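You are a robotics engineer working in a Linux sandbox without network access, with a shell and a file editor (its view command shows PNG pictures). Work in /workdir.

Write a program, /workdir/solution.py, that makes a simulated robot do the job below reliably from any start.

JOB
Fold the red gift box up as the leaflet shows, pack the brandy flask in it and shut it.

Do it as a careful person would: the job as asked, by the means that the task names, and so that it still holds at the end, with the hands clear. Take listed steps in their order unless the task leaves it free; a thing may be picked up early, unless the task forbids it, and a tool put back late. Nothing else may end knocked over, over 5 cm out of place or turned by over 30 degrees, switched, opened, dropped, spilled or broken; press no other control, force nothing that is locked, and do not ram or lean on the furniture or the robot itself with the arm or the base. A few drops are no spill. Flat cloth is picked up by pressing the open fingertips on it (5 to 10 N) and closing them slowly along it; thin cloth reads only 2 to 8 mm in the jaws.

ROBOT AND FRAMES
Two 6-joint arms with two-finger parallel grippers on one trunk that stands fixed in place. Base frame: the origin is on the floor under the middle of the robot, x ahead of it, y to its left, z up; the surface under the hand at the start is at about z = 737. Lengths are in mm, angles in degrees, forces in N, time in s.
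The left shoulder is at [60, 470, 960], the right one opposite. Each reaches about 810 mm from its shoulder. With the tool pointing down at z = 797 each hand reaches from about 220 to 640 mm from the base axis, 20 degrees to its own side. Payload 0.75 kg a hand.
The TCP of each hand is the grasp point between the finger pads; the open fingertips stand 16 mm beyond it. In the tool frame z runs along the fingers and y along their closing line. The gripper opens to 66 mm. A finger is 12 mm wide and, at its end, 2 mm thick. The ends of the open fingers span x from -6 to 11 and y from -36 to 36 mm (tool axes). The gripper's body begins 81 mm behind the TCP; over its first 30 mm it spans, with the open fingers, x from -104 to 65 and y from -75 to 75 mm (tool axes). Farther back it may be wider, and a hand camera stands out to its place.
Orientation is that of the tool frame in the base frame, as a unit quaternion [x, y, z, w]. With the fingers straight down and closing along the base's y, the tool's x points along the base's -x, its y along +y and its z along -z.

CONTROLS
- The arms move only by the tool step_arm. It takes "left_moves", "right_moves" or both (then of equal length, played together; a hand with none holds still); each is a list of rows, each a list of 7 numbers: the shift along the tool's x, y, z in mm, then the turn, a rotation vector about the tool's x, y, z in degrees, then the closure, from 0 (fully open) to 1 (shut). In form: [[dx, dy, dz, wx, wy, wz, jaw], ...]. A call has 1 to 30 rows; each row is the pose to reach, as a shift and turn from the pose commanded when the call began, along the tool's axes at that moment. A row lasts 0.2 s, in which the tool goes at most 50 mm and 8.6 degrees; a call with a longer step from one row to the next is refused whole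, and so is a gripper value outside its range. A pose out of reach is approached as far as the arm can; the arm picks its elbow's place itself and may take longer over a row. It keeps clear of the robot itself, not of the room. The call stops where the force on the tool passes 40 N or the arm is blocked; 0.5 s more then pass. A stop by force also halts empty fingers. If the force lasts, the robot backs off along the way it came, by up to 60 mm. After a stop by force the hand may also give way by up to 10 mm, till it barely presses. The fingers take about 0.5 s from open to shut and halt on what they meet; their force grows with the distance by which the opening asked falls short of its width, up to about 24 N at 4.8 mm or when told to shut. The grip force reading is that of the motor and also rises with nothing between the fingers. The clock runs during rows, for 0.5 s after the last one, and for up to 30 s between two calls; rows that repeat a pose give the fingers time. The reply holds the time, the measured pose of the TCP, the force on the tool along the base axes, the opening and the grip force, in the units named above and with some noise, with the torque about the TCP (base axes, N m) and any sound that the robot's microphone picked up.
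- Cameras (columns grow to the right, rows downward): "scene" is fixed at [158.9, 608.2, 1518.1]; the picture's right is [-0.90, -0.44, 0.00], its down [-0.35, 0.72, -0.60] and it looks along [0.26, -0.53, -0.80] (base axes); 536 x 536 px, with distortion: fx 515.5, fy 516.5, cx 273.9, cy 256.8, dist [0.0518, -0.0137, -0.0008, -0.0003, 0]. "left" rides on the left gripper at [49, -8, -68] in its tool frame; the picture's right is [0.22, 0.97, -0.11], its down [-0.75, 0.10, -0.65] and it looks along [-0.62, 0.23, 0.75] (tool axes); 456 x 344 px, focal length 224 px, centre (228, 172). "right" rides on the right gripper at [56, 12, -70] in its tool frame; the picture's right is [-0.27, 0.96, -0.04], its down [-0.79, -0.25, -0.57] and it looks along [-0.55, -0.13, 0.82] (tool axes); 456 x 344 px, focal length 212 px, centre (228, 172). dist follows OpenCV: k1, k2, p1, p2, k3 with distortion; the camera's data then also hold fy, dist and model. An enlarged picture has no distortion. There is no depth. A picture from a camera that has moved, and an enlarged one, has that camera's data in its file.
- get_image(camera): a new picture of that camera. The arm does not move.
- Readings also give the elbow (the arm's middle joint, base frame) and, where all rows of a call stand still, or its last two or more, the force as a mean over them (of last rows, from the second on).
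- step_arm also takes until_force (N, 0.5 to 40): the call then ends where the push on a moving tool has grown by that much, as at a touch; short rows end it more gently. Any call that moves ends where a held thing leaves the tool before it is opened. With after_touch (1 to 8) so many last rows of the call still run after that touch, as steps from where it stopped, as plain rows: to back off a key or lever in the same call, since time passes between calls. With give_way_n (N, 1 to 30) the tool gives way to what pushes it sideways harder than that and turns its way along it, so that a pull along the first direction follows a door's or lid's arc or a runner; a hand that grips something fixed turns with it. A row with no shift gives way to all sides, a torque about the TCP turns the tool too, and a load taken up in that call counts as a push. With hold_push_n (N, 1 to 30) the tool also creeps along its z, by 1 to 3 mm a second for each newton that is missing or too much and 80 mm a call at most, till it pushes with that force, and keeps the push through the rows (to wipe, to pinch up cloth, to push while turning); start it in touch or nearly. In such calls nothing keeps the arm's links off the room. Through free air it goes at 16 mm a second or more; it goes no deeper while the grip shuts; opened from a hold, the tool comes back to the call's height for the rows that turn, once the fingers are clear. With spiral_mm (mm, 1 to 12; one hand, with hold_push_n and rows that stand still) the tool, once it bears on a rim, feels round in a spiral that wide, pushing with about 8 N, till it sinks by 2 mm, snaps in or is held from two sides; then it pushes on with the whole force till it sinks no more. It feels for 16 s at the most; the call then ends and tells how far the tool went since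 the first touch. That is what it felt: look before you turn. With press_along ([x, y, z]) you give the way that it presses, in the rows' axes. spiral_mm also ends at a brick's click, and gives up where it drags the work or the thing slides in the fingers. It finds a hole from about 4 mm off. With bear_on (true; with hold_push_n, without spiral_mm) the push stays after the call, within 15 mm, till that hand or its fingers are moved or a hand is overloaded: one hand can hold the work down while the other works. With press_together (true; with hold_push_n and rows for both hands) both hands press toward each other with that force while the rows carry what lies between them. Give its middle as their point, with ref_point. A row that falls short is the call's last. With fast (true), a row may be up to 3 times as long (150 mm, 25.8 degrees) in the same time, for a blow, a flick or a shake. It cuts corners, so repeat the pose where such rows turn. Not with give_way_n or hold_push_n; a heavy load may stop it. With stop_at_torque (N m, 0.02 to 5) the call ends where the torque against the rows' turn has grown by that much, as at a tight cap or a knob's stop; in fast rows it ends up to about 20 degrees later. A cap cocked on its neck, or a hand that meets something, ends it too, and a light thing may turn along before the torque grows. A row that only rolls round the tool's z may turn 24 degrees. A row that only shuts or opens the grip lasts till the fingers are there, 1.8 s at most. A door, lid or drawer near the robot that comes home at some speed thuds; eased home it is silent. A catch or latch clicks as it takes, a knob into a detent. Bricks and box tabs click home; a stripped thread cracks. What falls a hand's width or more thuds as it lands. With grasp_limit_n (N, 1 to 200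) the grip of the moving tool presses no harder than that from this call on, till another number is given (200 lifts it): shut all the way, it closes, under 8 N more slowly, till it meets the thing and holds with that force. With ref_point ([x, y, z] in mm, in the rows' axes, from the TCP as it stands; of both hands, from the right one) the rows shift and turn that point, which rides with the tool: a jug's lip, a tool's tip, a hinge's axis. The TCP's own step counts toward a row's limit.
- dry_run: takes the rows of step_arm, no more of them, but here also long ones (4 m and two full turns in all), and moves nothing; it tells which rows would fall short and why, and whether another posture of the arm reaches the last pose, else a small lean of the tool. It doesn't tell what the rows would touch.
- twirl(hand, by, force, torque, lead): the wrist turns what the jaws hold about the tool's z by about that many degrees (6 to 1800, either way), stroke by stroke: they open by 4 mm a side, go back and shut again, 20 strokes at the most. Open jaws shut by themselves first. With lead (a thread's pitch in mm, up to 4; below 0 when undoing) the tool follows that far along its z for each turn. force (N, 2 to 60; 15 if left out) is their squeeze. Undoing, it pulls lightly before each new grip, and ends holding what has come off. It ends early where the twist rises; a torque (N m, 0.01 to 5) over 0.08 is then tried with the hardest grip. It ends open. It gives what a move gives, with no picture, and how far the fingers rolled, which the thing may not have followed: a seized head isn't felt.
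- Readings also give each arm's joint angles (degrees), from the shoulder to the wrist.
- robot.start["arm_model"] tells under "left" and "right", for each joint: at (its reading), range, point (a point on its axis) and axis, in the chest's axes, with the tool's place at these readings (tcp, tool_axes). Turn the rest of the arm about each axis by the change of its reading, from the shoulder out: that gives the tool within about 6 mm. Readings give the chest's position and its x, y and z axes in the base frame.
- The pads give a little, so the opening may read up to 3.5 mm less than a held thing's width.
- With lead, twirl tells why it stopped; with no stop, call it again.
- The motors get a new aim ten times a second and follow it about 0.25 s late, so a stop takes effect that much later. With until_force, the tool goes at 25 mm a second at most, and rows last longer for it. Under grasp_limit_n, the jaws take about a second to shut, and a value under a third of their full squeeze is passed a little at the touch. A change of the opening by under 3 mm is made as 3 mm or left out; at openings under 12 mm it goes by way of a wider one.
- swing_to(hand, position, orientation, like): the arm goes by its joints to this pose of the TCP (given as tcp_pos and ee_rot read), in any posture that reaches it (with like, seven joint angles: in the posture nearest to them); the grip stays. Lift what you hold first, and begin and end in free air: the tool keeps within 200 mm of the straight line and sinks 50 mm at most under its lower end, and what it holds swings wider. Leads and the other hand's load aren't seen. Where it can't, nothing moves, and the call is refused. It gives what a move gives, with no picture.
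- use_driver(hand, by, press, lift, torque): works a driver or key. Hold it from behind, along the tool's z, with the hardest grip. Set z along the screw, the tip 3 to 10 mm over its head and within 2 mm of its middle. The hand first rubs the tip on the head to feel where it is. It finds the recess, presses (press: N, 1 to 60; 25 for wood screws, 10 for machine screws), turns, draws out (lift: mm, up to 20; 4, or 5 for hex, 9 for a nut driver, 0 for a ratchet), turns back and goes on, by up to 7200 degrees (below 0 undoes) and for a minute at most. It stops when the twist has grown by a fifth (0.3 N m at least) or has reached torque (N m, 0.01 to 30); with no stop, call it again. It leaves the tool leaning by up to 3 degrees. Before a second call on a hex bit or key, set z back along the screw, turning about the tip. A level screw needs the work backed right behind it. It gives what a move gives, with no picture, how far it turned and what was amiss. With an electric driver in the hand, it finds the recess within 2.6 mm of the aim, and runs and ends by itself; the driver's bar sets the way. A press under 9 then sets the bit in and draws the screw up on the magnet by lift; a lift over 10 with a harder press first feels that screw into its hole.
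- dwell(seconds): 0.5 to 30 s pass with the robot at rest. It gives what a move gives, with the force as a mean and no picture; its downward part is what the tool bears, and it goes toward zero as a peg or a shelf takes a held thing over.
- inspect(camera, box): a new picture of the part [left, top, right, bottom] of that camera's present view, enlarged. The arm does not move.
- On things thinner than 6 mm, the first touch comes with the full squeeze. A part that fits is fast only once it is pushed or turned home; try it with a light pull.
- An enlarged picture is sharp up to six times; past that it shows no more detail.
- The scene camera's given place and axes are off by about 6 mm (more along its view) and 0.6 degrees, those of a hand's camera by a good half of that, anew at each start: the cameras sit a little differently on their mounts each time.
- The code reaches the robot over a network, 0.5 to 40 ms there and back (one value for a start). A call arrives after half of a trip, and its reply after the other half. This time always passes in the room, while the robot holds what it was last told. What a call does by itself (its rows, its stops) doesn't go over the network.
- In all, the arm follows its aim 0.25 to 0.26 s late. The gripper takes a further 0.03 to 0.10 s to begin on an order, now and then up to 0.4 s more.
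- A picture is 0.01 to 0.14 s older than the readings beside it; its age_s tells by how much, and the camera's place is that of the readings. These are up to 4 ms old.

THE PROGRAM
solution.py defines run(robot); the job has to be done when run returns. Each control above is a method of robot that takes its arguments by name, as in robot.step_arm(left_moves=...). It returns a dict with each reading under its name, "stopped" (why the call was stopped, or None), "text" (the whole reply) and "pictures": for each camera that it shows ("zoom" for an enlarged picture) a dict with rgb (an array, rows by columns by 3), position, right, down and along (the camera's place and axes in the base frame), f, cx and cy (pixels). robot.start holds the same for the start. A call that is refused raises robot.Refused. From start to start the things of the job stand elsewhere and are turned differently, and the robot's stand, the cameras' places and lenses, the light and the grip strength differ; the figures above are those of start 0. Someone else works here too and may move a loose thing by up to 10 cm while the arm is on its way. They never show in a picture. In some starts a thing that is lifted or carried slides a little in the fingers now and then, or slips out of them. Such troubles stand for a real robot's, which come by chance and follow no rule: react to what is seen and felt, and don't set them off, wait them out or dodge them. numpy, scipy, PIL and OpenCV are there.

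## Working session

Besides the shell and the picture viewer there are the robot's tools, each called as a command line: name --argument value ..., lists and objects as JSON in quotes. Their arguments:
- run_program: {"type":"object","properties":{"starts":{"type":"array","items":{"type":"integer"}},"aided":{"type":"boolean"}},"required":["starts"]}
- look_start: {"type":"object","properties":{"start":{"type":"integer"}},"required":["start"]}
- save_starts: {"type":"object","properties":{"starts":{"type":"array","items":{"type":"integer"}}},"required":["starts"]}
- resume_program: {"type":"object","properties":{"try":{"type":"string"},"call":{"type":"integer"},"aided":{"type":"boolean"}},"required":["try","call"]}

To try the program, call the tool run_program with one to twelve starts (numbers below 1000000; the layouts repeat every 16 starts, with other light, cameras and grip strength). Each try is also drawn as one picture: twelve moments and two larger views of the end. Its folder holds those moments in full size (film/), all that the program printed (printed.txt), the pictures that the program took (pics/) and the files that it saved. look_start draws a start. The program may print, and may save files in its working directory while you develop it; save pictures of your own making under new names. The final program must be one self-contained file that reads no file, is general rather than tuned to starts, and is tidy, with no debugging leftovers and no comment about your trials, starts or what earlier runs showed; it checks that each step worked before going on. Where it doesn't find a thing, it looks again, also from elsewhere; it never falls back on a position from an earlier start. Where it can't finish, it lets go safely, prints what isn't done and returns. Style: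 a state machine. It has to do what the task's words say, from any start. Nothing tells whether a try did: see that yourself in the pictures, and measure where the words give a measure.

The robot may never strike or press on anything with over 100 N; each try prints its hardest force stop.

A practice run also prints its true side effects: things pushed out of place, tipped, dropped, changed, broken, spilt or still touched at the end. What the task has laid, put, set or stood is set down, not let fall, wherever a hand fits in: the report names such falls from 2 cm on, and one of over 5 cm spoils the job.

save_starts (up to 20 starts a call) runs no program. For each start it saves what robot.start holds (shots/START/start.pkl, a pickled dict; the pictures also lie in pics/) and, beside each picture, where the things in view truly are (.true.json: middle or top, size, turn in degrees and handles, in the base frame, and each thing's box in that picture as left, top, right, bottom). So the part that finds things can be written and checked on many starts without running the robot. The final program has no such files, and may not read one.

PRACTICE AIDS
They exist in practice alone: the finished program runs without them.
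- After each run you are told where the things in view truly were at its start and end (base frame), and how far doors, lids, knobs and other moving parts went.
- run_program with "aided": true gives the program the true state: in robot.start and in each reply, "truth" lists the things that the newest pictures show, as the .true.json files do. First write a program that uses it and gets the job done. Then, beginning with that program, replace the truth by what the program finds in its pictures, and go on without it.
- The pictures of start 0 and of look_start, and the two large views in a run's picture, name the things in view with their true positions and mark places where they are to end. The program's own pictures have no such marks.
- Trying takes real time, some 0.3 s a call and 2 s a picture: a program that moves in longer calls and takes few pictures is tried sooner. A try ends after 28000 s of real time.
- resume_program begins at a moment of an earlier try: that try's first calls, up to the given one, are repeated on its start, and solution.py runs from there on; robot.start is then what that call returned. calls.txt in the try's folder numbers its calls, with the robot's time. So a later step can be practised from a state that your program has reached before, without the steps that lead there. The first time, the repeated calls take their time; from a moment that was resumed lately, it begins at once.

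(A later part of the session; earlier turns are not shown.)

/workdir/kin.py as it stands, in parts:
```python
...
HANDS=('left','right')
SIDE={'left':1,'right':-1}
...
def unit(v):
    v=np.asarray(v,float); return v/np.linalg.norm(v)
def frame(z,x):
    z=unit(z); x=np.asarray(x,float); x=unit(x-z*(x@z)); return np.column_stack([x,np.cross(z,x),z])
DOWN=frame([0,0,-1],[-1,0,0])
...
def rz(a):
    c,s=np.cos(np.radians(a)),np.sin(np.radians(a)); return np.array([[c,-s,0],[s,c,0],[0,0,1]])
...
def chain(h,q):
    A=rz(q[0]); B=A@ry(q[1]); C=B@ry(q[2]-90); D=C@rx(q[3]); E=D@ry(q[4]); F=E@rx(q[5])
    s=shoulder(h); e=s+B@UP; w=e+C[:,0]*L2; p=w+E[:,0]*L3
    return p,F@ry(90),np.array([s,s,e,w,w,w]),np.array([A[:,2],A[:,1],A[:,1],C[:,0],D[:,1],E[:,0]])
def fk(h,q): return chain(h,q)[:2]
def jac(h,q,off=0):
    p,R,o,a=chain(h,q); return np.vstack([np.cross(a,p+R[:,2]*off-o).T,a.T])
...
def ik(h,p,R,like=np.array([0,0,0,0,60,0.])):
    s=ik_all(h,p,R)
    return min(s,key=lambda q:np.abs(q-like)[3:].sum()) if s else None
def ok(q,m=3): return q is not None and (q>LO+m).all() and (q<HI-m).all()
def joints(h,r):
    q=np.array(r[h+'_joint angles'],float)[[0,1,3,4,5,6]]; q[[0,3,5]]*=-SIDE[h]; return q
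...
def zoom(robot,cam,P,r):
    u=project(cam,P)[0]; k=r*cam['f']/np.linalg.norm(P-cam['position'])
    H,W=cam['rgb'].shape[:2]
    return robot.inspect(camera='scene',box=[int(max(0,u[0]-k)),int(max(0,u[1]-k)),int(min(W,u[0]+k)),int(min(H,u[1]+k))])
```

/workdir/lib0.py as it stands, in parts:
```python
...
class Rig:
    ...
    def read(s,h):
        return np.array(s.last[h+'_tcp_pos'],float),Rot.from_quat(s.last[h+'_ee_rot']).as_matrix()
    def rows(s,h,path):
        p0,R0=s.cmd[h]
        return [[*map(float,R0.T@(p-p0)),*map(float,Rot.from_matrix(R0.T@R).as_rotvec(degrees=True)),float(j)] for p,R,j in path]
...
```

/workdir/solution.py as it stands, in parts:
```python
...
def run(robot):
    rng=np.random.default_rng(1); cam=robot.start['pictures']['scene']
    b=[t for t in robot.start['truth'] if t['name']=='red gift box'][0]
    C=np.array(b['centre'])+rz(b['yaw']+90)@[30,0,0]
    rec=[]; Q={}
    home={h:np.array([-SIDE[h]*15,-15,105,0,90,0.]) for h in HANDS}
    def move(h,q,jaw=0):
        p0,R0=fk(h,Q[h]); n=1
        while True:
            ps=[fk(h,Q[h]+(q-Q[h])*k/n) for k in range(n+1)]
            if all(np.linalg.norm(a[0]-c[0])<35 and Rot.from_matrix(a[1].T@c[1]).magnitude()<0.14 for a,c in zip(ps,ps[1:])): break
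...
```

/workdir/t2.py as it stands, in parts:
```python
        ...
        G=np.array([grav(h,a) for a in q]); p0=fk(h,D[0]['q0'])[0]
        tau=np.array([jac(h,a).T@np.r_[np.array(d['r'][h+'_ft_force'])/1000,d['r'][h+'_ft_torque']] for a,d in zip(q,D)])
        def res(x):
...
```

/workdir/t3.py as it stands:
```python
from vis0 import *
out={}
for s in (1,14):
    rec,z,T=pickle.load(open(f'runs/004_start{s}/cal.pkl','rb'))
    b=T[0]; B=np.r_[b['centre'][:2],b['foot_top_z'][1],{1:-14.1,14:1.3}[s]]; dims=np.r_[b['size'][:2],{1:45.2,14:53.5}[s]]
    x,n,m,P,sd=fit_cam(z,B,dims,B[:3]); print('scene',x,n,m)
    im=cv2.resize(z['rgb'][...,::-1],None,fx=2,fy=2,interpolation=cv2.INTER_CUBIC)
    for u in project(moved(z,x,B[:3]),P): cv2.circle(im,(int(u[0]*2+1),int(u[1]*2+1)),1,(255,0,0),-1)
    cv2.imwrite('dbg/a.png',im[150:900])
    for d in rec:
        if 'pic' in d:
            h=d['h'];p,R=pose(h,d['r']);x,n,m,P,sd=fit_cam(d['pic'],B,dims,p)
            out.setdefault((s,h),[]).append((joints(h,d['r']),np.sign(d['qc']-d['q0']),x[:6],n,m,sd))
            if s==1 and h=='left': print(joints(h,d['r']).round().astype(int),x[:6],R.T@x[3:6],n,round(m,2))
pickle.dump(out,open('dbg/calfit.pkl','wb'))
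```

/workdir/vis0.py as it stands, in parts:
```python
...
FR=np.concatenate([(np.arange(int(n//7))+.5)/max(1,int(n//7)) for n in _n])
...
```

```bash
cd /workdir
cat > mot.py <<'E'
LOG=open('log.txt','w')
def log(*a):
    print(*a,file=LOG,flush=True)
KP=np.array([43,265,227,78,37,10.4]); FRIC=np.array([.24,.72,.42,.12,.08,.33])
def grav(h,a):
    p,R,o,ax=chain(h,a)
    vs=np.array([(o[2]-o[1])/300,(o[3]-o[2])/300,R[:,2],R[:,0]])
    G=ax@np.cross(vs,[0,0,-1.]).T; G[2:,0]=0; G[3:,1]=0
    return G@[4.5,1.9,0.6,-0.04]
class Arm:
    def __init__(s,h):
        s.h=h; s.off=np.zeros(6); s.shift=np.zeros(3); s.tip=np.array([2.,0,16]); s.jaw=0.
        s.q=None; s.qc=None; s.dir=np.zeros(6); s.bias=np.zeros(6)
    def true(s,q):
        p,R=fk(s.h,q+s.off); return p+R@s.tip+s.shift,R
    def solve(s,p,R,like=None):
        q=ik(s.h,p-R@s.tip-s.shift,R,(s.q if like is None else like)+s.off)
        if q is None or not ok(q-s.off,1): raise ValueError(f'unreachable {s.h} {p} {R[:,2]} {q}')
        return q-s.off
    def command(s,q):
        s.dir=np.clip(s.dir+(q-s.q)/.12,-1,1); s.q=q
        return q-np.degrees(grav(s.h,q)/KP)+FRIC*s.dir+s.bias
class Rig:
    def __init__(s,robot):
        s.r=robot; s.last=robot.start; s.a={h:Arm(h) for h in HANDS}; s.shots=[]; s.cam=robot.get_image(camera='scene')['pictures']['scene']
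    def swing(s,h,q):
        p,R=fk(h,q); s.last=s.r.swing_to(hand=h,position=list(p),orientation=list(Rot.from_matrix(R).as_quat()))
        a=s.a[h]; a.qc=np.array(q,float); a.q=joints(h,s.last)
    def now(s,h):
        q=joints(h,s.last); p,R=s.a[h].true(q); return p+pose(h,s.last)[0]-fk(h,q)[0],R
    def aim(s,h): return s.a[h].true(s.a[h].q)
    def force(s,h): return np.array(s.last[h+'_ft_force'])
    def play(s,paths,**kw):
        n=max(len(p) for p in paths.values())
        cm={h:[(s.a[h].command(q),j) for q,j in p+[p[-1]]*(n-len(p))] for h,p in paths.items()}
        for i in range(0,n,20):
            arg={}
            for h in cm:
                a=s.a[h]; p0,R0=fk(h,a.qc); rows=[]
                for q,j in cm[h][i:i+20]:
                    p,R=fk(h,q); rows.append([*map(float,R0.T@(p-p0)),*map(float,Rot.from_matrix(R0.T@R).as_rotvec(degrees=True)),float(j)])
                arg[h+'_moves']=rows; a.qc=q; a.jaw=j
            s.last=s.r.step_arm(**arg,**kw)
            ex=[l for l in s.last['text'].split('\n') if not l.startswith(('left_','right_','chest','time','left joints','right joints'))]
            if ex: log('  TEXT',ex)
            if s.last['stopped']: raise RuntimeError(s.last['stopped'])
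    def go(s,v=25,**t):
        """waypoints (p,R,jaw) per hand, straight lines, synchronised by index"""
        paths={h:[] for h in t}; cur={h:(*s.aim(h),s.a[h].jaw,s.a[h].q) for h in t}
        for i in range(max(map(len,t.values()))):
            W={h:t[h][min(i,len(t[h])-1)] for h in t}
            rv={h:Rot.from_matrix(cur[h][1].T@W[h][1]).as_rotvec() for h in t}
            n=int(np.ceil(max(1,*[max(np.linalg.norm(W[h][0]-cur[h][0])/v,np.linalg.norm(rv[h])/.1) for h in t])))
            for h in t:
                p,R,j,q=cur[h]
                for k in range(1,n+1):
                    q=s.a[h].solve(p+(W[h][0]-p)*k/n,R@Rot.from_rotvec(rv[h]*k/n).as_matrix(),q); paths[h].append((q,j+(W[h][2]-j)*k/n))
                cur[h]=(np.array(W[h][0],float),W[h][1],W[h][2],q)
        s.play(paths)
    def jgo(s,**t):
        Q={h:(s.a[h].solve(w[0],w[1],np.array([0,0,0,0,60,0.])) if len(w)==3 else np.array(w[0],float)) for h,w in t.items()}; n=1
        for h in t:
            while True:
                ps=[fk(h,s.a[h].q+(Q[h]-s.a[h].q)*k/n) for k in range(n+1)]
                if all(np.linalg.norm(a[0]-c[0])<30 and Rot.from_matrix(a[1].T@c[1]).magnitude()<0.1 for a,c in zip(ps,ps[1:])): break
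                n+=1
        s.play({h:[(s.a[h].q+(Q[h]-s.a[h].q)*k/n,t[h][-1]) for k in range(1,n+1)] for h in t})
    def trim(s,*hs):
        for h in hs:
            a=s.a[h]; a.bias+=a.q-joints(h,s.last)
        s.play({h:[(s.a[h].q,s.a[h].jaw)] for h in hs})
    def things(s): return {t['name'].replace('red gift box','').strip():t for t in s.last['truth']}
    def state(s,tag=''):
        T=s.things(); ab=lambda n:''.join(w[0] for w in n.split()) if n!='lid' else 'lid'
        b=T.get('',{})
        log(tag,'|',' '.join(f"{ab(n)}={t['now']:.0f}" for n,t in sorted(T.items()) if abs(t.get('now',0))>.5),'| box',*[int(v) for v in b.get('centre',[])],b.get('yaw'),b.get('tilt'),
            '|',*[f"{h[0]} err{s.B.T@(s.now(h)[0]-s.aim(h)[0])} F{(s.B.T@s.force(h)).round().astype(int)}" for h in HANDS if s.a[h].q is not None])
    def snap(s,tag,P=None,r=190,cam=None):
        if cam: s.last={**s.last,**s.r.get_image(camera=cam)}; im=s.last['pictures'][cam]['rgb']
        else: s.last={**s.last,**zoom(s.r,s.cam,s.O+[0,0,40] if P is None else P,r)}; im=s.last['pictures']['zoom']['rgb']
        k=400/max(im.shape[:2]); im=cv2.resize(im[...,::-1],None,fx=k,fy=k,interpolation=cv2.INTER_AREA); o=np.zeros((400,400,3),'uint8'); o[:im.shape[0],:im.shape[1]]=im
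        cv2.putText(o,tag,(4,16),0,.55,(255,0,0),2); s.shots.append(o); s.state(tag)
        S=s.shots+[o*0]*(-len(s.shots)%4); cv2.imwrite('sheet.png',np.vstack([np.hstack(S[i:i+4]) for i in range(0,len(S),4)]))
HOME={h:np.array([-SIDE[h]*15,-15,105,0,90,0.]) for h in HANDS}
def setup1(robot):
    g=Rig(robot)
    g.a['left'].off[:]=[1.05,-.37,.15,-2.95,1.16,-3.55]; g.a['left'].shift[:]=[3.5,1,-1.9]
    g.a['right'].off[:]=[-2.22,-.08,-.05,6.37,.85,-4.6]; g.a['right'].shift[:]=[.7,-4.5,.4]
    g.O=np.array([386,-28,742.]); g.B=rz(-14.1); g.dims=(188,98,45.2)
    return g
E
cat > exp.py <<'E'
def run(robot):
    g=setup1(robot); L,W,H=g.dims
    P=lambda *a:g.O+g.B@np.array(a,float); F=lambda z,x:g.B@frame(z,x)
    for h in HANDS: g.swing(h,HOME[h])
    Rr=F([0,.4,-1],[-1,0,0]); a=np.radians(35); Rl=F([0,-np.cos(a),-np.sin(a)],[-1,0,0])
    E=L/2+2*H+4
    g.jgo(right=(P(0,-50,60),Rr,1),left=(P(-25,E+15,60)-Rl[:,1]*35*np.sign(-Rl[2,1]),Rl,0))
    lo=-Rl[:,1]*35*np.sign(-Rl[2,1])
    g.go(right=[(P(0,-50,15),Rr,1)],left=[(P(-25,E+15,15)+lo,Rl,0)],v=10); g.state('pre'); g.trim(*HANDS); g.state('trim')
    for z in (10,5,0,-5):
        g.go(right=[(P(0,-50,z-2),Rr,1)],left=[(P(-25,E+15,z)+lo,Rl,0)],v=5); g.state(f'z{z}')
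    g.go(right=[(P(0,-50,-15),Rr,1)],v=5)
    g.snap('down',P(0,E,10),70); g.snap('down',cam='left')
    for y in (0,-10,-20):
        g.go(left=[(P(-25,E+y,-5)+lo,Rl,0)],v=3); g.state(f'y{y}')
    g.snap('in',P(0,E,10),70); g.snap('in',cam='left')
    for z in (0,5,10,20):
        g.go(left=[(P(-25,E-20,z)+lo,Rl,0)],v=3); g.state(f'z{z}')
    g.snap('lift',P(0,E,10),70)
    for ang in (20,30,45,60,75,90,105,120):
        pt=lambda an,r=75:(P(-25,L/2+r*np.cos(np.radians(an)),r*np.sin(np.radians(an)))+lo,Rl,0)
        g.go(left=[pt(ang-10),pt(ang)],v=6); g.state(f'push{ang}')
        if ang in(30,60,90,120):
            if ang==90: g.snap('p90')
            p=pt(ang); g.go(left=[pt(ang*.7),pt(ang*.4),pt(ang*.15)],v=8); g.state(f' rel{ang}')
            g.go(left=[pt(ang*.4),pt(ang*.7),pt(ang)] if ang<120 else [pt(ang*.15)],v=8)
    for k in range(3): g.last=robot.dwell(seconds=10); g.state('dwell')
    g.snap('end')
E
cat > show.sh <<'E'
d=$(ls -d runs/* | tail -1); echo $d; cat $d/log.txt | tail -${1:-60}; cp $d/sheet.png dbg/sheet.png 2>/dev/null
E
cat kin.py mot.py exp.py > solution.py
```

```text
(no output)
```

run_program --starts '[1]' --aided true

```text
start 1: the program ran to its end; ended at 84 s after 44 calls; force stops 0; side effects: gift box is still touched; picture: runs/005_start1/film.png
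truly, at the start (base frame, mm): red gift box middle [386.0, -28.0, 744.0], turned -104.0 degrees; brandy flask middle [417.0, -240.0, 755.0], turned -163.0 degrees; red gift box inside top [390.0, -29.0, 745.0], turned -104.0 degrees; red gift box left front ear middle [345.0, 97.0, 744.0], turned to -0.0 degrees (shut 90.0, open 0.0); red gift box left outer wall middle [414.0, 85.0, 744.0], turned to -0.0 degrees (shut 90.0, open 0.0); red gift box left wall top middle [420.0, 110.0, 744.0], turned to 0.0 degrees (shut 90.0, open 0.0); red gift box left inner wall middle [426.0, 134.0, 744.0], turned to 0.0 degrees (shut 90.0, open 0.0); red gift box front wall middle [317.0, -11.0, 744.0], turned to 0.0 degrees (shut 90.0, open 0.0); red gift box left back ear middle [481.0, 63.0, 744.0], turned to 0.0 degrees (shut 90.0, open 0.0); red gift box back wall middle [456.0, -46.0, 744.0], turned to -0.0 degrees (shut 90.0, open 0.0); red gift box left lid wing middle [548.0, 33.0, 744.0], turned to 0.0 degrees (shut 90.0, open 0.0); red gift box right inner wall middle [346.0, -191.0, 744.0], turned to 0.0 degrees (shut 90.0, open 0.0); red gift box right front ear middle [291.0, -120.0, 744.0], turned to -0.0 degrees (shut 90.0, open 0.0); red gift box right back ear middle [427.0, -154.0, 744.0], turned to 0.0 degrees (shut 90.0, open 0.0); red gift box right wall top middle [352.0, -167.0, 744.0], turned to 0.0 degrees (shut 90.0, open 0.0); red gift box right outer wall middle [358.0, -142.0, 744.0], turned to -0.0 degrees (shut 90.0, open 0.0)
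truly, at the end (base frame, mm): red gift box middle [396.0, -19.0, 744.0], turned -105.0 degrees; brandy flask middle [417.0, -240.0, 755.0], turned -163.0 degrees; red gift box inside top [400.0, -20.0, 745.0], turned -105.0 degrees; red gift box right outer wall middle [367.0, -132.0, 744.0], turned to 0.0 degrees (shut 90.0, open 0.0); red gift box left inner wall middle [438.0, 143.0, 749.0], turned to 14.4 degrees (shut 90.0, open 0.0); red gift box left wall top middle [432.0, 119.0, 744.0], turned to -1.1 degrees (shut 90.0, open 0.0); red gift box left outer wall middle [426.0, 94.0, 744.0], turned to 0.1 degrees (shut 90.0, open 0.0); red gift box left front ear middle [356.0, 107.0, 744.0], turned to 0.0 degrees (shut 90.0, open 0.0); red gift box right wall top middle [360.0, -157.0, 744.0], turned to -0.0 degrees (shut 90.0, open 0.0); red gift box back wall middle [466.0, -37.0, 744.0], turned to 0.0 degrees (shut 90.0, open 0.0); red gift box right back ear middle [436.0, -145.0, 744.0], turned to 0.0 degrees (shut 90.0, open 0.0); red gift box front wall middle [327.0, -1.0, 744.0], turned to 0.0 degrees (shut 90.0, open 0.0); red gift box right front ear middle [300.0, -110.0, 744.0], turned to 0.0 degrees (shut 90.0, open 0.0); red gift box right inner wall middle [354.0, -181.0, 744.0], turned to -0.0 degrees (shut 90.0, open 0.0); red gift box left back ear middle [493.0, 72.0, 744.0], turned to 0.0 degrees (shut 90.0, open 0.0); red gift box right lid wing middle [509.0, -150.0, 744.0], turned to 0.0 degrees (shut 90.0, open 0.0)
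truly, parts that move: red gift box left front ear turns from 90 (shut) to 0 (open) degrees: -0 at the start, -0 to -0 on the way, 0 at the end; red gift box left outer wall turns from 90 (shut) to 0 (open) degrees: -0 at the start, -0 to 0.3 on the way, 0.1 at the end; red gift box left wall top turns from 90 (shut) to 0 (open) degrees: 0 at the start, -1.1 to 13.7 on the way, -1.1 at the end; red gift box left inner wall turns from 90 (shut) to 0 (open) degrees: 0 at the start, 0 to 23.2 on the way, 14.4 at the end; red gift box front wall turns from 90 (shut) to 0 (open) degrees: 0 at the start, 0 to 0 on the way, 0 at the end; red gift box left back ear turns from 90 (shut) to 0 (open) degrees: 0 at the start, 0 to 0 on the way, 0 at the end; red gift box back wall turns from 90 (shut) to 0 (open) degrees: -0 at the start, -0 to -0 on the way, 0 at the end; red gift box left lid wing turns from 90 (shut) to 0 (open) degrees: 0 at the start, 0 to 0 on the way, 0 at the end
```

```bash
cd /workdir; sh show.sh
```

```text
runs/005_start1
pre |  | box 386 -28 744 -104.0 0 | l err[-2.5 -0.5 -0.6] F[-7  1  4] r err[-2.2 -1.  -1.4] F[ 0 -1  3]
trim |  | box 386 -28 744 -104.0 0 | l err[ 0.9  0.  -0.9] F[-5  2  2] r err[-2.3  1.7 -0.8] F[0 3 3]
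z10 |  | box 386 -28 744 -104.0 0 | l err[ 1.2 -0.3  0.8] F[-5  2  6] r err[-2.6  1.5  0.3] F[0 0 4]
z5 |  | box 386 -28 744 -104.0 0 | l err[ 0.6 -0.2  0. ] F[-7  1  4] r err[-2.4  1.   0.8] F[-3 -4  6]
z0 |  | box 389 -25 744 -104.0 0 | l err[ 0.3 -0.9  0.8] F[-6  2  5] r err[-1.1  4.   5.9] F[-5 -7 10]
z-5 |  | box 390 -23 744 -104.0 0 | l err[ 0.5 -0.6  5.5] F[-10   5  12] r err[ 0.3  6.9 10.6] F[-4 -7 12]
down |  | box 394 -19 744 -104.0 0 | l err[ 0.6 -0.6  5.4] F[-10   4  12] r err[ 3.2 12.2 19. ] F[ -6 -10  22]
down |  | box 394 -19 744 -104.0 0 | l err[ 0.6 -0.6  5.4] F[-10   4  12] r err[ 3.2 12.2 19. ] F[ -6 -10  22]
y0 |  | box 394 -19 744 -104.0 0 | l err[11.3 12.6  5.9] F[-7  7 11] r err[ 3.2 12.4 19. ] F[ -6 -12  22]
y-10 |  | box 395 -19 744 -104.0 0 | l err[16.8 22.4  5.7] F[-7 12 11] r err[ 3.3 12.3 19. ] F[ -6 -11  23]
y-20 |  | box 395 -19 744 -104.0 0 | l err[20.9 31.6  5.7] F[-8 17 13] r err[ 3.7 11.9 19. ] F[ -6 -11  22]
in |  | box 395 -19 744 -104.0 0 | l err[20.9 31.6  5.7] F[-8 17 13] r err[ 3.7 11.9 19. ] F[ -6 -11  22]
in |  | box 395 -19 744 -104.0 0 | l err[20.9 31.6  5.7] F[-8 17 13] r err[ 3.7 11.9 19. ] F[ -6 -11  22]
z0 |  | box 395 -20 744 -104.0 0 | l err[19.4 31.1  0.7] F[10 12 -4] r err[ 3.7 11.9 19. ] F[ -5 -13  24]
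z5 |  | box 395 -20 744 -104.0 0 | l err[16.  30.9 -3.8] F[ 7 11 -8] r err[ 3.7 11.9 19. ] F[ -6 -13  23]
z10 | liw=2 lwt=2 | box 395 -20 744 -104.0 0 | l err[15.6 30.6 -4.7] F[ 7 12 -7] r err[ 3.7 11.9 19. ] F[ -6 -12  24]
z20 | liw=12 lwt=10 | box 395 -20 744 -104.0 0 | l err[15.5 27.7 -1. ] F[ 8 11 -4] r err[ 3.7 11.9 19. ] F[ -6 -12  23]
lift | liw=12 lwt=10 | box 395 -20 744 -104.0 0 | l err[15.5 27.7 -1. ] F[ 8 11 -4] r err[ 3.7 11.9 19. ] F[ -6 -12  23]
push20 | liw=23 lwt=14 | box 395 -20 744 -105.0 0 | l err[16.  25.7  3.3] F[ 6 11  0] r err[ 3.7 11.8 18.7] F[ -6 -11  22]
push30 | liw=19 lwt=-1 | box 395 -20 744 -105.0 0 | l err[ 1.3 -1.7  4.9] F[ 0  0 -2] r err[ 3.7 12.1 18.7] F[ -5 -11  22]
 rel30 | liw=14 lwt=-1 | box 395 -20 744 -105.0 0 | l err[ 0.8 -0.8  0.7] F[-8  2  4] r err[ 3.8 12.2 18.7] F[ -5 -11  22]
push45 | liw=14 lwt=-1 | box 395 -20 744 -105.0 0 | l err[ 0.7  0.8 -0.5] F[-1  1 -5] r err[ 3.8 12.2 18.7] F[ -5 -10  21]
push60 | liw=14 lwt=-1 | box 395 -20 744 -105.0 0 | l err[ 1.6  0.5 -0.3] F[ 0  2 -5] r err[ 3.8 12.3 18.7] F[ -5 -10  22]
 rel60 | liw=14 lwt=-1 | box 396 -20 744 -105.0 0 | l err[-1.  -0.3  0.6] F[-8  1  4] r err[ 3.8 12.3 18.7] F[ -5 -10  22]
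push75 | liw=14 lwt=-1 | box 396 -19 744 -105.0 0 | l err[ 1.3  1.3 -0.6] F[-2  2 -6] r err[ 3.9 12.4 18.7] F[-5 -9 22]
push90 | liw=14 lwt=-1 | box 396 -19 744 -105.0 0 | l err[0.9 0.1 0.5] F[-8  4  4] r err[ 3.9 12.4 18.7] F[ -5 -10  22]
p90 | liw=14 lwt=-1 | box 396 -19 744 -105.0 0 | l err[0.9 0.1 0.5] F[-8  4  4] r err[ 3.9 12.4 18.7] F[ -5 -10  22]
 rel90 | liw=14 lwt=-1 | box 396 -19 744 -105.0 0 | l err[-0.8 -1.5  1.3] F[ 2 -1  3] r err[ 4.  12.5 18.7] F[ -5 -10  21]
push105 | liw=14 lwt=-1 | box 396 -19 744 -105.0 0 | l err[0.8 0.4 0.1] F[-9  5  3] r err[ 4.1 12.5 18.8] F[-5 -9 21]
push120 | lwt=-1 | box 396 -19 744 -105.0 0 | l err[ 3.  -0.3  1.1] F[-3  3  3] r err[ 4.1 12.6 18.8] F[ -5 -10  21]
 rel120 | liw=14 lwt=-1 | box 396 -19 744 -105.0 0 | l err[-0.  -1.   0.4] F[ 2 -1  3] r err[ 4.1 12.6 18.8] F[ -7 -10  21]
dwell | liw=14 lwt=-1 | box 396 -19 744 -105.0 0 | l err[-0.1 -1.   0.3] F[ 1 -1  2] r err[ 4.3 13.  18.8] F[-4 -8 20]
dwell | liw=14 lwt=-1 | box 396 -19 744 -105.0 0 | l err[-0.1 -1.   0.3] F[ 2 -1  3] r err[ 4.6 13.  18.7] F[-5 -9 20]
dwell | liw=14 lwt=-1 | box 396 -19 744 -105.0 0 | l err[-0.1 -1.   0.3] F[ 2 -1  4] r err[ 4.8 13.3 18.7] F[-4 -8 19]
end | liw=14 lwt=-1 | box 396 -19 744 -105.0 0 | l err[-0.1 -1.   0.3] F[ 2 -1  4] r err[ 4.8 13.3 18.7] F[-4 -8 19]
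```

View /workdir/dbg/sheet.png

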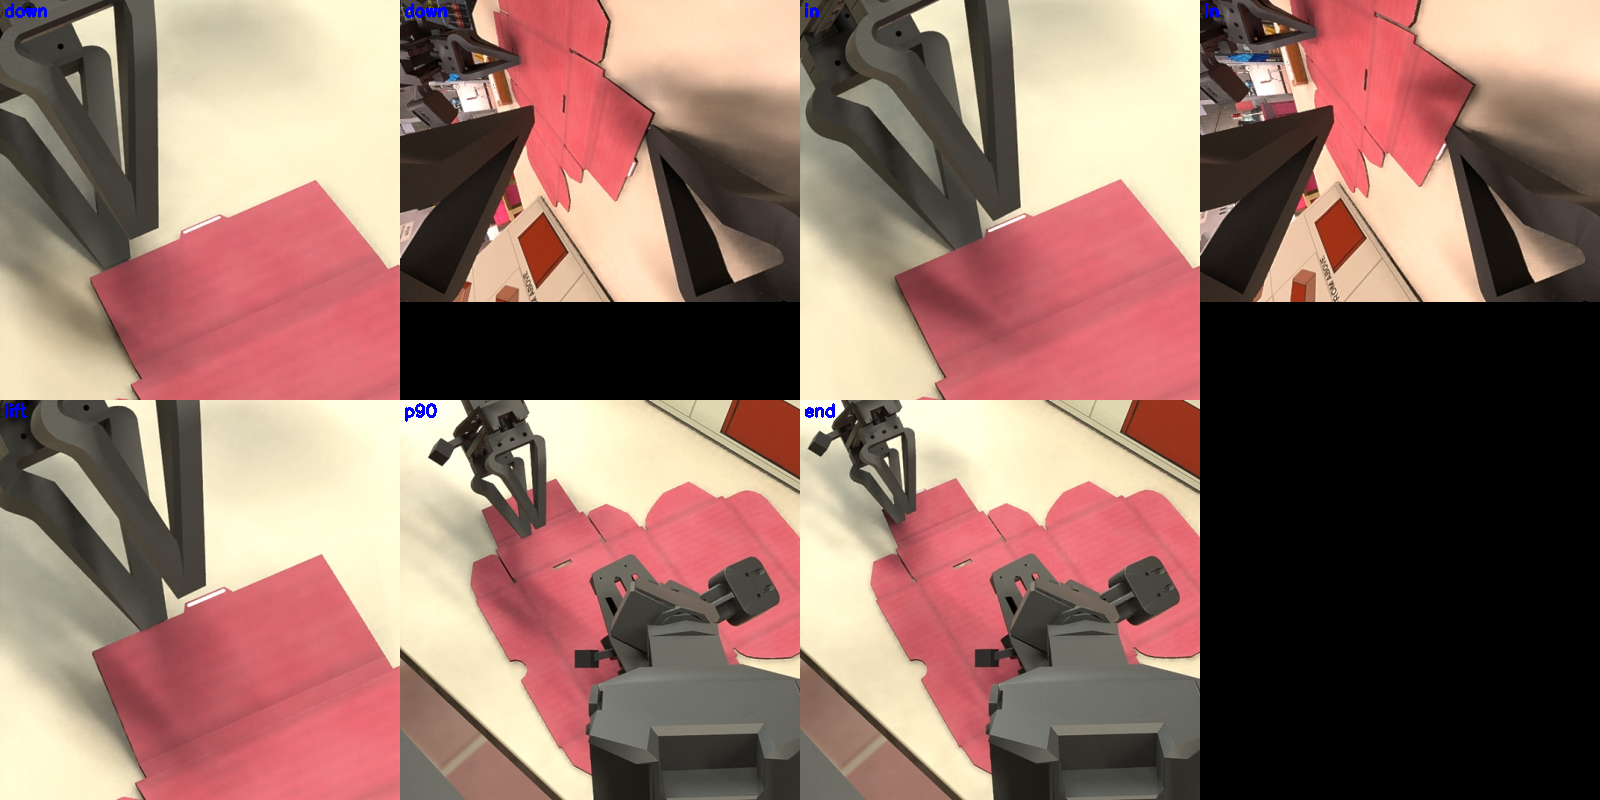

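```bash
cd /workdir; python3 - <<'E'
s=open('mot.py').read()
s=s.replace('''    def command(s,q):
        s.dir=np.clip(s.dir+(q-s.q)/.12,-1,1); s.q=q
        return q-np.degrees(grav(s.h,q)/KP)+FRIC*s.dir+s.bias''','''    def command(s,q,F):
        load=np.degrees(jac(s.h,q+s.off,16)[:3].T@F/1000/KP)
        s.dir=np.clip(s.dir+(q-s.q)/.12,-1,1); s.q=q; s.F=F
        return q-np.degrees(grav(s.h,q)/KP)+FRIC*s.dir+s.bias+load''')
s=s.replace("s.bias=np.zeros(6)\n","s.bias=np.zeros(6); s.F=np.zeros(3)\n",1)
s=s.replace("[(s.a[h].command(q),j) for q,j in","[(s.a[h].command(q,F),j) for q,j,F in")
s=s.replace("s.a[h].jaw,s.a[h].q) for h in t}","s.a[h].jaw,s.a[h].q,s.a[h].F) for h in t}")
s=s.replace("W={h:t[h][min(i,len(t[h])-1)] for h in t}","W={h:(*t[h][min(i,len(t[h])-1)],np.zeros(3)) for h in t}")
s=s.replace("np.linalg.norm(rv[h])/.1)","np.linalg.norm(rv[h])/.1,np.linalg.norm(W[h][3]-cur[h][4])/2)")
s=s.replace("p,R,j,q=cur[h]","p,R,j,q,F=cur[h]").replace("paths[h].append((q,j+(W[h][2]-j)*k/n))","paths[h].append((q,j+(W[h][2]-j)*k/n,F+(W[h][3]-F)*k/n))").replace("W[h][1],W[h][2],q)","W[h][1],W[h][2],q,W[h][3])")
s=s.replace("*k/n,t[h][-1]) for k","*k/n,t[h][-1],np.zeros(3)) for k").replace("[(s.a[h].q,s.a[h].jaw)]","[(s.a[h].q,s.a[h].jaw,s.a[h].F)]")
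s=s.replace("a.bias+=a.q-joints(h,s.last)","a.bias+=(a.q-joints(h,s.last))*.7")
s=s.replace('''f"{h[0]} err{s.B.T@(s.now(h)[0]-s.aim(h)[0])} F{(s.B.T@s.force(h)).round().astype(int)}"''','''h[0]+" e"+",".join(f"{v:.0f}" for v in s.B.T@(s.now(h)[0]-s.aim(h)[0]))''')
open('mot.py','w').write(s)
E
cat > exp.py <<'E'
def run(robot):
    g=setup1(robot); L,W,H=g.dims
    P=lambda *a:g.O+g.B@np.array(a,float); F=lambda z,x:g.B@frame(z,x); V=lambda *a:g.B@np.array(a,float)
    for h in HANDS: g.swing(h,HOME[h])
    Rr=F([-.3,.5,-1],[-1,0,0]); Rl=F([.55,-.2,-1],[0,1,0]); c=lambda a:np.cos(np.radians(a)); sn=lambda a:np.sin(np.radians(a))
    E=-W/2-H; Y=55
    g.jgo(right=(P(25,-60,60),Rr,1),left=(P(E-10,Y,60),Rl,1))
    g.go(right=[(P(25,-60,15),Rr,1)],left=[(P(E-10,Y,15),Rl,1)],v=10); g.trim(*HANDS)
    g.go(right=[(P(25,-60,3),Rr,1),(P(25,-60,3),Rr,1,V(0,0,-14))],left=[(P(E-10,Y,1),Rl,1),(P(E-10,Y,1),Rl,1,V(0,0,-1))],v=5); g.state('down')
    g.go(left=[(P(E-1,Y,1),Rl,1,V(0,0,-1)),(P(E-1,Y,1),Rl,1,V(4,0,-1))],v=3); g.snap('push',cam='left')
    for a in (5,10,20,30):
        g.go(left=[(P(-W/2-(H+1)*c(a),Y,1+(H+1)*sn(a)),Rl,1,V(4*c(a),0,.5-4*sn(a)))],v=2); g.state(f'lift{a}')
    g.snap('lifted',cam='left')
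    g.go(left=[(P(-W/2-(H+1)*c(a),Y,1+(H+1)*sn(a)),Rl,1),(P(E-15,Y,20),Rl,1)],v=4); g.state('rel')
    g.go(left=[(P(E-15,Y,5),Rl,1),(P(E+5,Y,5),Rl,1)],v=6); g.snap('under')
    def pt(a,r=32): return (P(-W/2-r*c(a)-3*sn(a),Y,1.5+r*sn(a)-3*c(a)),Rl,1)
    cur=15
    for a in (45,70,90,110,130,150):
        g.go(left=[pt(b) for b in np.arange(cur,a+1,5)],v=6); g.state(f'push{a}')
        if a==90: g.last=robot.dwell(seconds=15)
        if a==130: g.snap('130')
        cur=max(15,a-55)
        g.go(left=[pt(b) for b in np.arange(a,cur-1,-5)],v=6); g.state(f'  rel')
    g.last=robot.dwell(seconds=20); g.snap('end')
E
cat kin.py mot.py exp.py > solution.py
```

```text
(no output)
```

run_program --starts '[1]' --aided true

```text
start 1: the program ran to its end; ended at 94 s after 34 calls; force stops 0; side effects: none; picture: runs/006_start1/film.png
truly, at the start (base frame, mm): red gift box middle [386.0, -28.0, 744.0], turned -104.0 degrees; brandy flask middle [417.0, -240.0, 755.0], turned -163.0 degrees; red gift box inside top [390.0, -29.0, 745.0], turned -104.0 degrees; red gift box left front ear middle [345.0, 97.0, 744.0], turned to -0.0 degrees (shut 90.0, open 0.0); red gift box left outer wall middle [414.0, 85.0, 744.0], turned to -0.0 degrees (shut 90.0, open 0.0); red gift box left wall top middle [420.0, 110.0, 744.0], turned to 0.0 degrees (shut 90.0, open 0.0); red gift box left inner wall middle [426.0, 134.0, 744.0], turned to 0.0 degrees (shut 90.0, open 0.0); red gift box front wall middle [317.0, -11.0, 744.0], turned to 0.0 degrees (shut 90.0, open 0.0); red gift box left back ear middle [481.0, 63.0, 744.0], turned to 0.0 degrees (shut 90.0, open 0.0); red gift box back wall middle [456.0, -46.0, 744.0], turned to -0.0 degrees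 (shut 90.0, open 0.0); red gift box left lid wing middle [548.0, 33.0, 744.0], turned to 0.0 degrees (shut 90.0, open 0.0); red gift box right inner wall middle [346.0, -191.0, 744.0], turned to 0.0 degrees (shut 90.0, open 0.0); red gift box right front ear middle [291.0, -120.0, 744.0], turned to -0.0 degrees (shut 90.0, open 0.0); red gift box right back ear middle [427.0, -154.0, 744.0], turned to 0.0 degrees (shut 90.0, open 0.0); red gift box right wall top middle [352.0, -167.0, 744.0], turned to 0.0 degrees (shut 90.0, open 0.0); red gift box right outer wall middle [358.0, -142.0, 744.0], turned to -0.0 degrees (shut 90.0, open 0.0)
truly, at the end (base frame, mm): red gift box middle [386.0, -28.0, 744.0], turned -104.0 degrees; red gift box inside top [390.0, -29.0, 745.0], turned -104.0 degrees; red gift box right outer wall middle [358.0, -142.0, 744.0], turned to -0.0 degrees (shut 90.0, open 0.0); red gift box right back ear middle [427.0, -154.0, 744.0], turned to 0.0 degrees (shut 90.0, open 0.0); red gift box back wall middle [456.0, -46.0, 744.0], turned to -0.0 degrees (shut 90.0, open 0.0); red gift box right wall top middle [352.0, -167.0, 744.0], turned to 0.0 degrees (shut 90.0, open 0.0); red gift box left front ear middle [345.0, 97.0, 744.0], turned to -0.0 degrees (shut 90.0, open 0.0); red gift box front wall middle [317.0, -11.0, 744.0], turned to 0.0 degrees (shut 90.0, open 0.0); red gift box right inner wall middle [346.0, -191.0, 744.0], turned to 0.0 degrees (shut 90.0, open 0.0); red gift box right front ear middle [291.0, -120.0, 744.0], turned to -0.0 degrees (shut 90.0, open 0.0); red gift box right lid wing middle [500.0, -158.0, 744.0], turned to 0.0 degrees (shut 90.0, open 0.0); red gift box left outer wall middle [414.0, 85.0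, 744.0], turned to -0.0 degrees (shut 90.0, open 0.0); red gift box lid middle [523.0, -62.0, 744.0], turned to -0.0 degrees (shut 90.0, open 0.0); red gift box left wall top middle [420.0, 110.0, 744.0], turned to 0.0 degrees (shut 90.0, open 0.0); red gift box left inner wall middle [426.0, 134.0, 744.0], turned to 0.0 degrees (shut 90.0, open 0.0); red gift box left back ear middle [481.0, 63.0, 744.0], turned to 0.0 degrees (shut 90.0, open 0.0)
truly, parts that move: red gift box left front ear turns from 90 (shut) to 0 (open) degrees: -0 at the start, -0 to -0 on the way, -0 at the end; red gift box left outer wall turns from 90 (shut) to 0 (open) degrees: -0 at the start, -0 to -0 on the way, -0 at the end; red gift box left wall top turns from 90 (shut) to 0 (open) degrees: 0 at the start, 0 to 0 on the way, 0 at the end; red gift box left inner wall turns from 90 (shut) to 0 (open) degrees: 0 at the start, 0 to 0 on the way, 0 at the end; red gift box front wall turns from 90 (shut) to 0 (open) degrees: 0 at the start, 0 to 0 on the way, 0 at the end; red gift box left back ear turns from 90 (shut) to 0 (open) degrees: 0 at the start, 0 to 0 on the way, 0 at the end; red gift box back wall turns from 90 (shut) to 0 (open) degrees: -0 at the start, -0 to -0 on the way, -0 at the end; red gift box left lid wing turns from 90 (shut) to 0 (open) degrees: 0 at the start, 0 to 0 on the way, 0 at the end
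```

```bash
cd /workdir; sh show.sh
```

```text
runs/006_start1
  TEXT ["left hand out of reach, approached as far as the arm can: row 3 (row 3: the arm would meet the robot's body; short by 9.0 mm and 0.0 degrees)"]
  TEXT ["left hand out of reach, approached as far as the arm can: row 1 (row 1: the arm would meet the robot's body; short by 18.0 mm and 1.0 degrees)"]
  TEXT ["left hand out of reach, approached as far as the arm can: row 1 (row 1: the arm would meet the robot's body; short by 3.0 mm and 0.0 degrees)"]
down |  | box 386 -28 744 -104.0 0 | l e-1,1,38 r e-1,-1,13
push |  | box 386 -28 744 -104.0 0 | l e8,17,34 r e-1,-1,13
lift5 |  | box 386 -28 744 -104.0 0 | l e11,15,40 r e-1,-1,13
lift10 |  | box 386 -28 744 -104.0 0 | l e11,14,39 r e-1,-1,13
lift20 |  | box 386 -28 744 -104.0 0 | l e11,14,38 r e-1,-1,13
lift30 |  | box 386 -28 744 -104.0 0 | l e10,13,37 r e-1,-1,13
lifted |  | box 386 -28 744 -104.0 0 | l e10,13,37 r e-1,-1,13
rel |  | box 386 -28 744 -104.0 0 | l e-0,5,38 r e-1,-1,13
  TEXT ["left hand out of reach, approached as far as the arm can: row 3 (row 3: the arm would meet the robot's body; short by 4.0 mm and 0.0 degrees)"]
under |  | box 386 -28 744 -104.0 0 | l e-20,5,42 r e-1,-1,12
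push45 |  | box 386 -28 744 -104.0 0 | l e-25,3,40 r e-1,-1,12
  rel |  | box 386 -28 744 -104.0 0 | l e-27,6,38 r e-1,-1,12
push70 |  | box 386 -28 744 -104.0 0 | l e-24,3,40 r e-1,-1,12
  rel |  | box 386 -28 744 -104.0 0 | l e-26,6,38 r e-1,-1,12
push90 |  | box 386 -28 744 -104.0 0 | l e-24,5,38 r e-1,-1,12
  rel |  | box 386 -28 744 -104.0 0 | l e-26,6,39 r e-1,-1,12
push110 |  | box 386 -28 744 -104.0 0 | l e-24,5,39 r e-1,-1,12
  rel |  | box 386 -28 744 -104.0 0 | l e-24,3,40 r e-1,-1,12
push130 |  | box 386 -28 744 -104.0 0 | l e-23,6,38 r e-1,-1,12
130 |  | box 386 -28 744 -104.0 0 | l e-23,6,38 r e-1,-1,12
  rel |  | box 386 -28 744 -104.0 0 | l e-23,4,41 r e-1,-1,12
push150 |  | box 386 -28 744 -104.0 0 | l e-25,6,38 r e-1,-1,12
  rel |  | box 386 -28 744 -104.0 0 | l e-22,3,40 r e-1,-1,12
end |  | box 386 -28 744 -104.0 0 | l e-22,3,40 r e-1,-1,12
```

View /workdir/dbg/sheet.png

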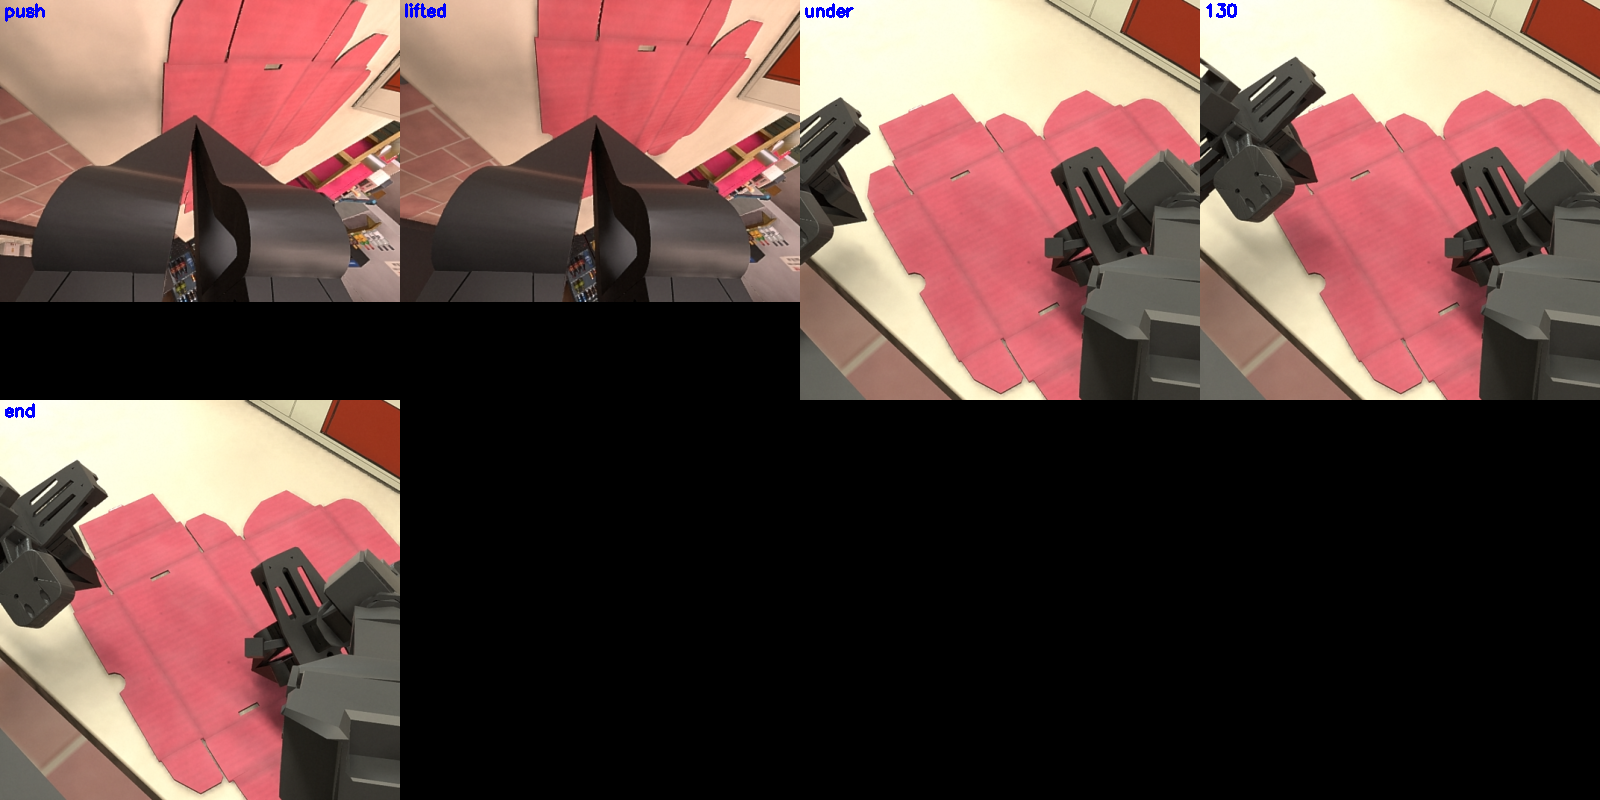

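```bash
cd /workdir; cat > exp.py <<'E'
import re
def run(robot):
    g=Rig(robot); g.B=np.eye(3)
    for h in HANDS: g.swing(h,HOME[h])
    out=[]
    def probe(R,a,b,tag,jaw=1,n=29):
        h='left'; p0,R0=fk(h,g.a[h].qc); a=np.array(a,float); b=np.array(b,float)
        pts=[a+(b-a)*k/n for k in range(n+1)]
        rows=[[*map(float,R0.T@(p-R[:,2]*16-p0)),*map(float,Rot.from_matrix(R0.T@R).as_rotvec(degrees=True)),jaw] for p in pts]
        t=robot.dry_run(left_moves=rows)['text']; m=re.search(r'\(row (\d+): ([^;]*); short by ([\d.]+)',t)
        if not m: log(tag,'free',t[:60]); return
        p=pts[int(m[1])-1]-unit(b-a)*float(m[3]); log(tag,m[1],p.round(),m[2][-22:]); out.append((tag,R,p,m[2]))
    for name,x in (('cam',[-1,0,0]),('rail',[0,1,0]),('d405',[1,.01,0])):
        for z in (680,710,745,780,810,840):
            probe(frame([0,0,-1],x),[360,150,z],[120,150,z],f'{name} z{z}')
    for t in (15,30,45):
        for name,x in (('cam',[-1,0,0]),('rail',[0,1,0])):
            probe(frame([np.tan(np.radians(t)),0,-1],x),[480,150,745],[200,150,745],f'{name} tilt{t}')
    probe(DOWN,[130,150,1000],[130,150,750],'top')
    probe(frame([0,-1,-1],[-1,0,0]),[400,50,745],[150,50,745],'side45')
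    g.jgo(right=(np.array([350,-50,850.]),DOWN,1)); log(g.now('right')[0])
    probe(DOWN,[350,250,850],[350,-40,850],'hands rail-rail')
    probe(frame([0,0,-1],[0,-1,0]),[350,250,850],[350,-40,850],'hands cam-rail')
    probe(frame([0,-1,-1],[-1,0,0]),[350,200,850],[350,-90,850],'hands tilt45-rail')
    g.jgo(right=(np.array([350,-50,850.]),frame([0,1,-1],[-1,0,0]),1)); log(g.now('right')[0])
    probe(frame([0,-1,-1],[-1,0,0]),[350,100,850],[350,-90,850],'hands tip-tip')
    pickle.dump(out,open('probe.pkl','wb'))
E
cat kin.py mot.py exp.py > solution.py
```

```text
(no output)
```

run_program --starts '[8]' --aided true

```text
start 8: the program ran to its end; ended at 11 s after 35 calls; force stops 0; side effects: none; picture: runs/007_start8/film.png
truly, at the start (base frame, mm): red gift box middle [257.0, 127.0, 740.0], turned -81.0 degrees; brandy flask middle [360.0, -132.0, 751.0], turned -105.0 degrees; red gift box inside top [261.0, 128.0, 742.0], turned -81.0 degrees; red gift box right wall top middle [281.0, -20.0, 740.0], turned to -0.0 degrees (shut 90.0, open 0.0); red gift box right inner wall middle [285.0, -47.0, 740.0], turned to 0.0 degrees (shut 90.0, open 0.0); red gift box right outer wall middle [276.0, 9.0, 740.0], turned to -0.0 degrees (shut 90.0, open 0.0); red gift box right back ear middle [351.0, 28.0, 740.0], turned to 0.0 degrees (shut 90.0, open 0.0); red gift box right front ear middle [199.0, 3.0, 740.0], turned to -0.0 degrees (shut 90.0, open 0.0); red gift box left lid wing middle [395.0, 252.0, 740.0], turned to 0.0 degrees (shut 90.0, open 0.0); red gift box right lid wing middle [428.0, 53.0, 740.0], turned to 0.0 degrees (shut 90.0, open 0.0); red gift box back wall middle [334.0, 140.0, 740.0], turned to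 -0.0 degrees (shut 90.0, open 0.0); red gift box front wall middle [179.0, 114.0, 740.0], turned to 0.0 degrees (shut 90.0, open 0.0); red gift box left back ear middle [314.0, 251.0, 740.0], turned to 0.0 degrees (shut 90.0, open 0.0); red gift box lid middle [411.0, 152.0, 740.0], turned to -0.0 degrees (shut 90.0, open 0.0); red gift box tuck flap middle [483.0, 164.0, 740.0], turned to -0.0 degrees (shut 90.0, open 0.0); red gift box left outer wall middle [237.0, 245.0, 740.0], turned to -0.0 degrees (shut 90.0, open 0.0)
truly, at the end (base frame, mm): red gift box middle [257.0, 127.0, 740.0], turned -81.0 degrees; brandy flask middle [360.0, -132.0, 751.0], turned -105.0 degrees; red gift box inside top [261.0, 128.0, 742.0], turned -81.0 degrees; red gift box right inner wall middle [285.0, -47.0, 740.0], turned to 0.0 degrees (shut 90.0, open 0.0); red gift box right wall top middle [281.0, -20.0, 740.0], turned to -0.0 degrees (shut 90.0, open 0.0); red gift box right back ear middle [351.0, 28.0, 740.0], turned to 0.0 degrees (shut 90.0, open 0.0); red gift box right outer wall middle [276.0, 9.0, 740.0], turned to -0.0 degrees (shut 90.0, open 0.0); red gift box right lid wing middle [428.0, 53.0, 740.0], turned to 0.0 degrees (shut 90.0, open 0.0); red gift box right front ear middle [199.0, 3.0, 740.0], turned to -0.0 degrees (shut 90.0, open 0.0); red gift box back wall middle [334.0, 140.0, 740.0], turned to -0.0 degrees (shut 90.0, open 0.0); red gift box lid middle [411.0, 152.0, 740.0], turned to -0.0 degrees (shut 90.0, open 0.0); red gift box front wall middle [179.0, 114.0, 740.0], turned to 0.0 degrees (shut 90.0, open 0.0); red gift box tuck flap middle [483.0, 164.0, 740.0], turned to -0.0 degrees (shut 90.0, open 0.0); red gift box left back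 ear middle [314.0, 251.0, 740.0], turned to 0.0 degrees (shut 90.0, open 0.0); red gift box left lid wing middle [395.0, 252.0, 740.0], turned to 0.0 degrees (shut 90.0, open 0.0); red gift box left outer wall middle [237.0, 245.0, 740.0], turned to -0.0 degrees (shut 90.0, open 0.0)
truly, parts that move: red gift box right wall top turns from 90 (shut) to 0 (open) degrees: -0 at the start, -0 to -0 on the way, -0 at the end; red gift box right inner wall turns from 90 (shut) to 0 (open) degrees: 0 at the start, 0 to 0 on the way, 0 at the end; red gift box right outer wall turns from 90 (shut) to 0 (open) degrees: -0 at the start, -0 to -0 on the way, -0 at the end; red gift box right back ear turns from 90 (shut) to 0 (open) degrees: 0 at the start, 0 to 0 on the way, 0 at the end; red gift box right front ear turns from 90 (shut) to 0 (open) degrees: -0 at the start, -0 to -0 on the way, -0 at the end; red gift box left lid wing turns from 90 (shut) to 0 (open) degrees: 0 at the start, 0 to 0 on the way, 0 at the end; red gift box right lid wing turns from 90 (shut) to 0 (open) degrees: 0 at the start, 0 to 0 on the way, 0 at the end; red gift box back wall turns from 90 (shut) to 0 (open) degrees: -0 at the start, -0 to -0 on the way, -0 at the end
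```

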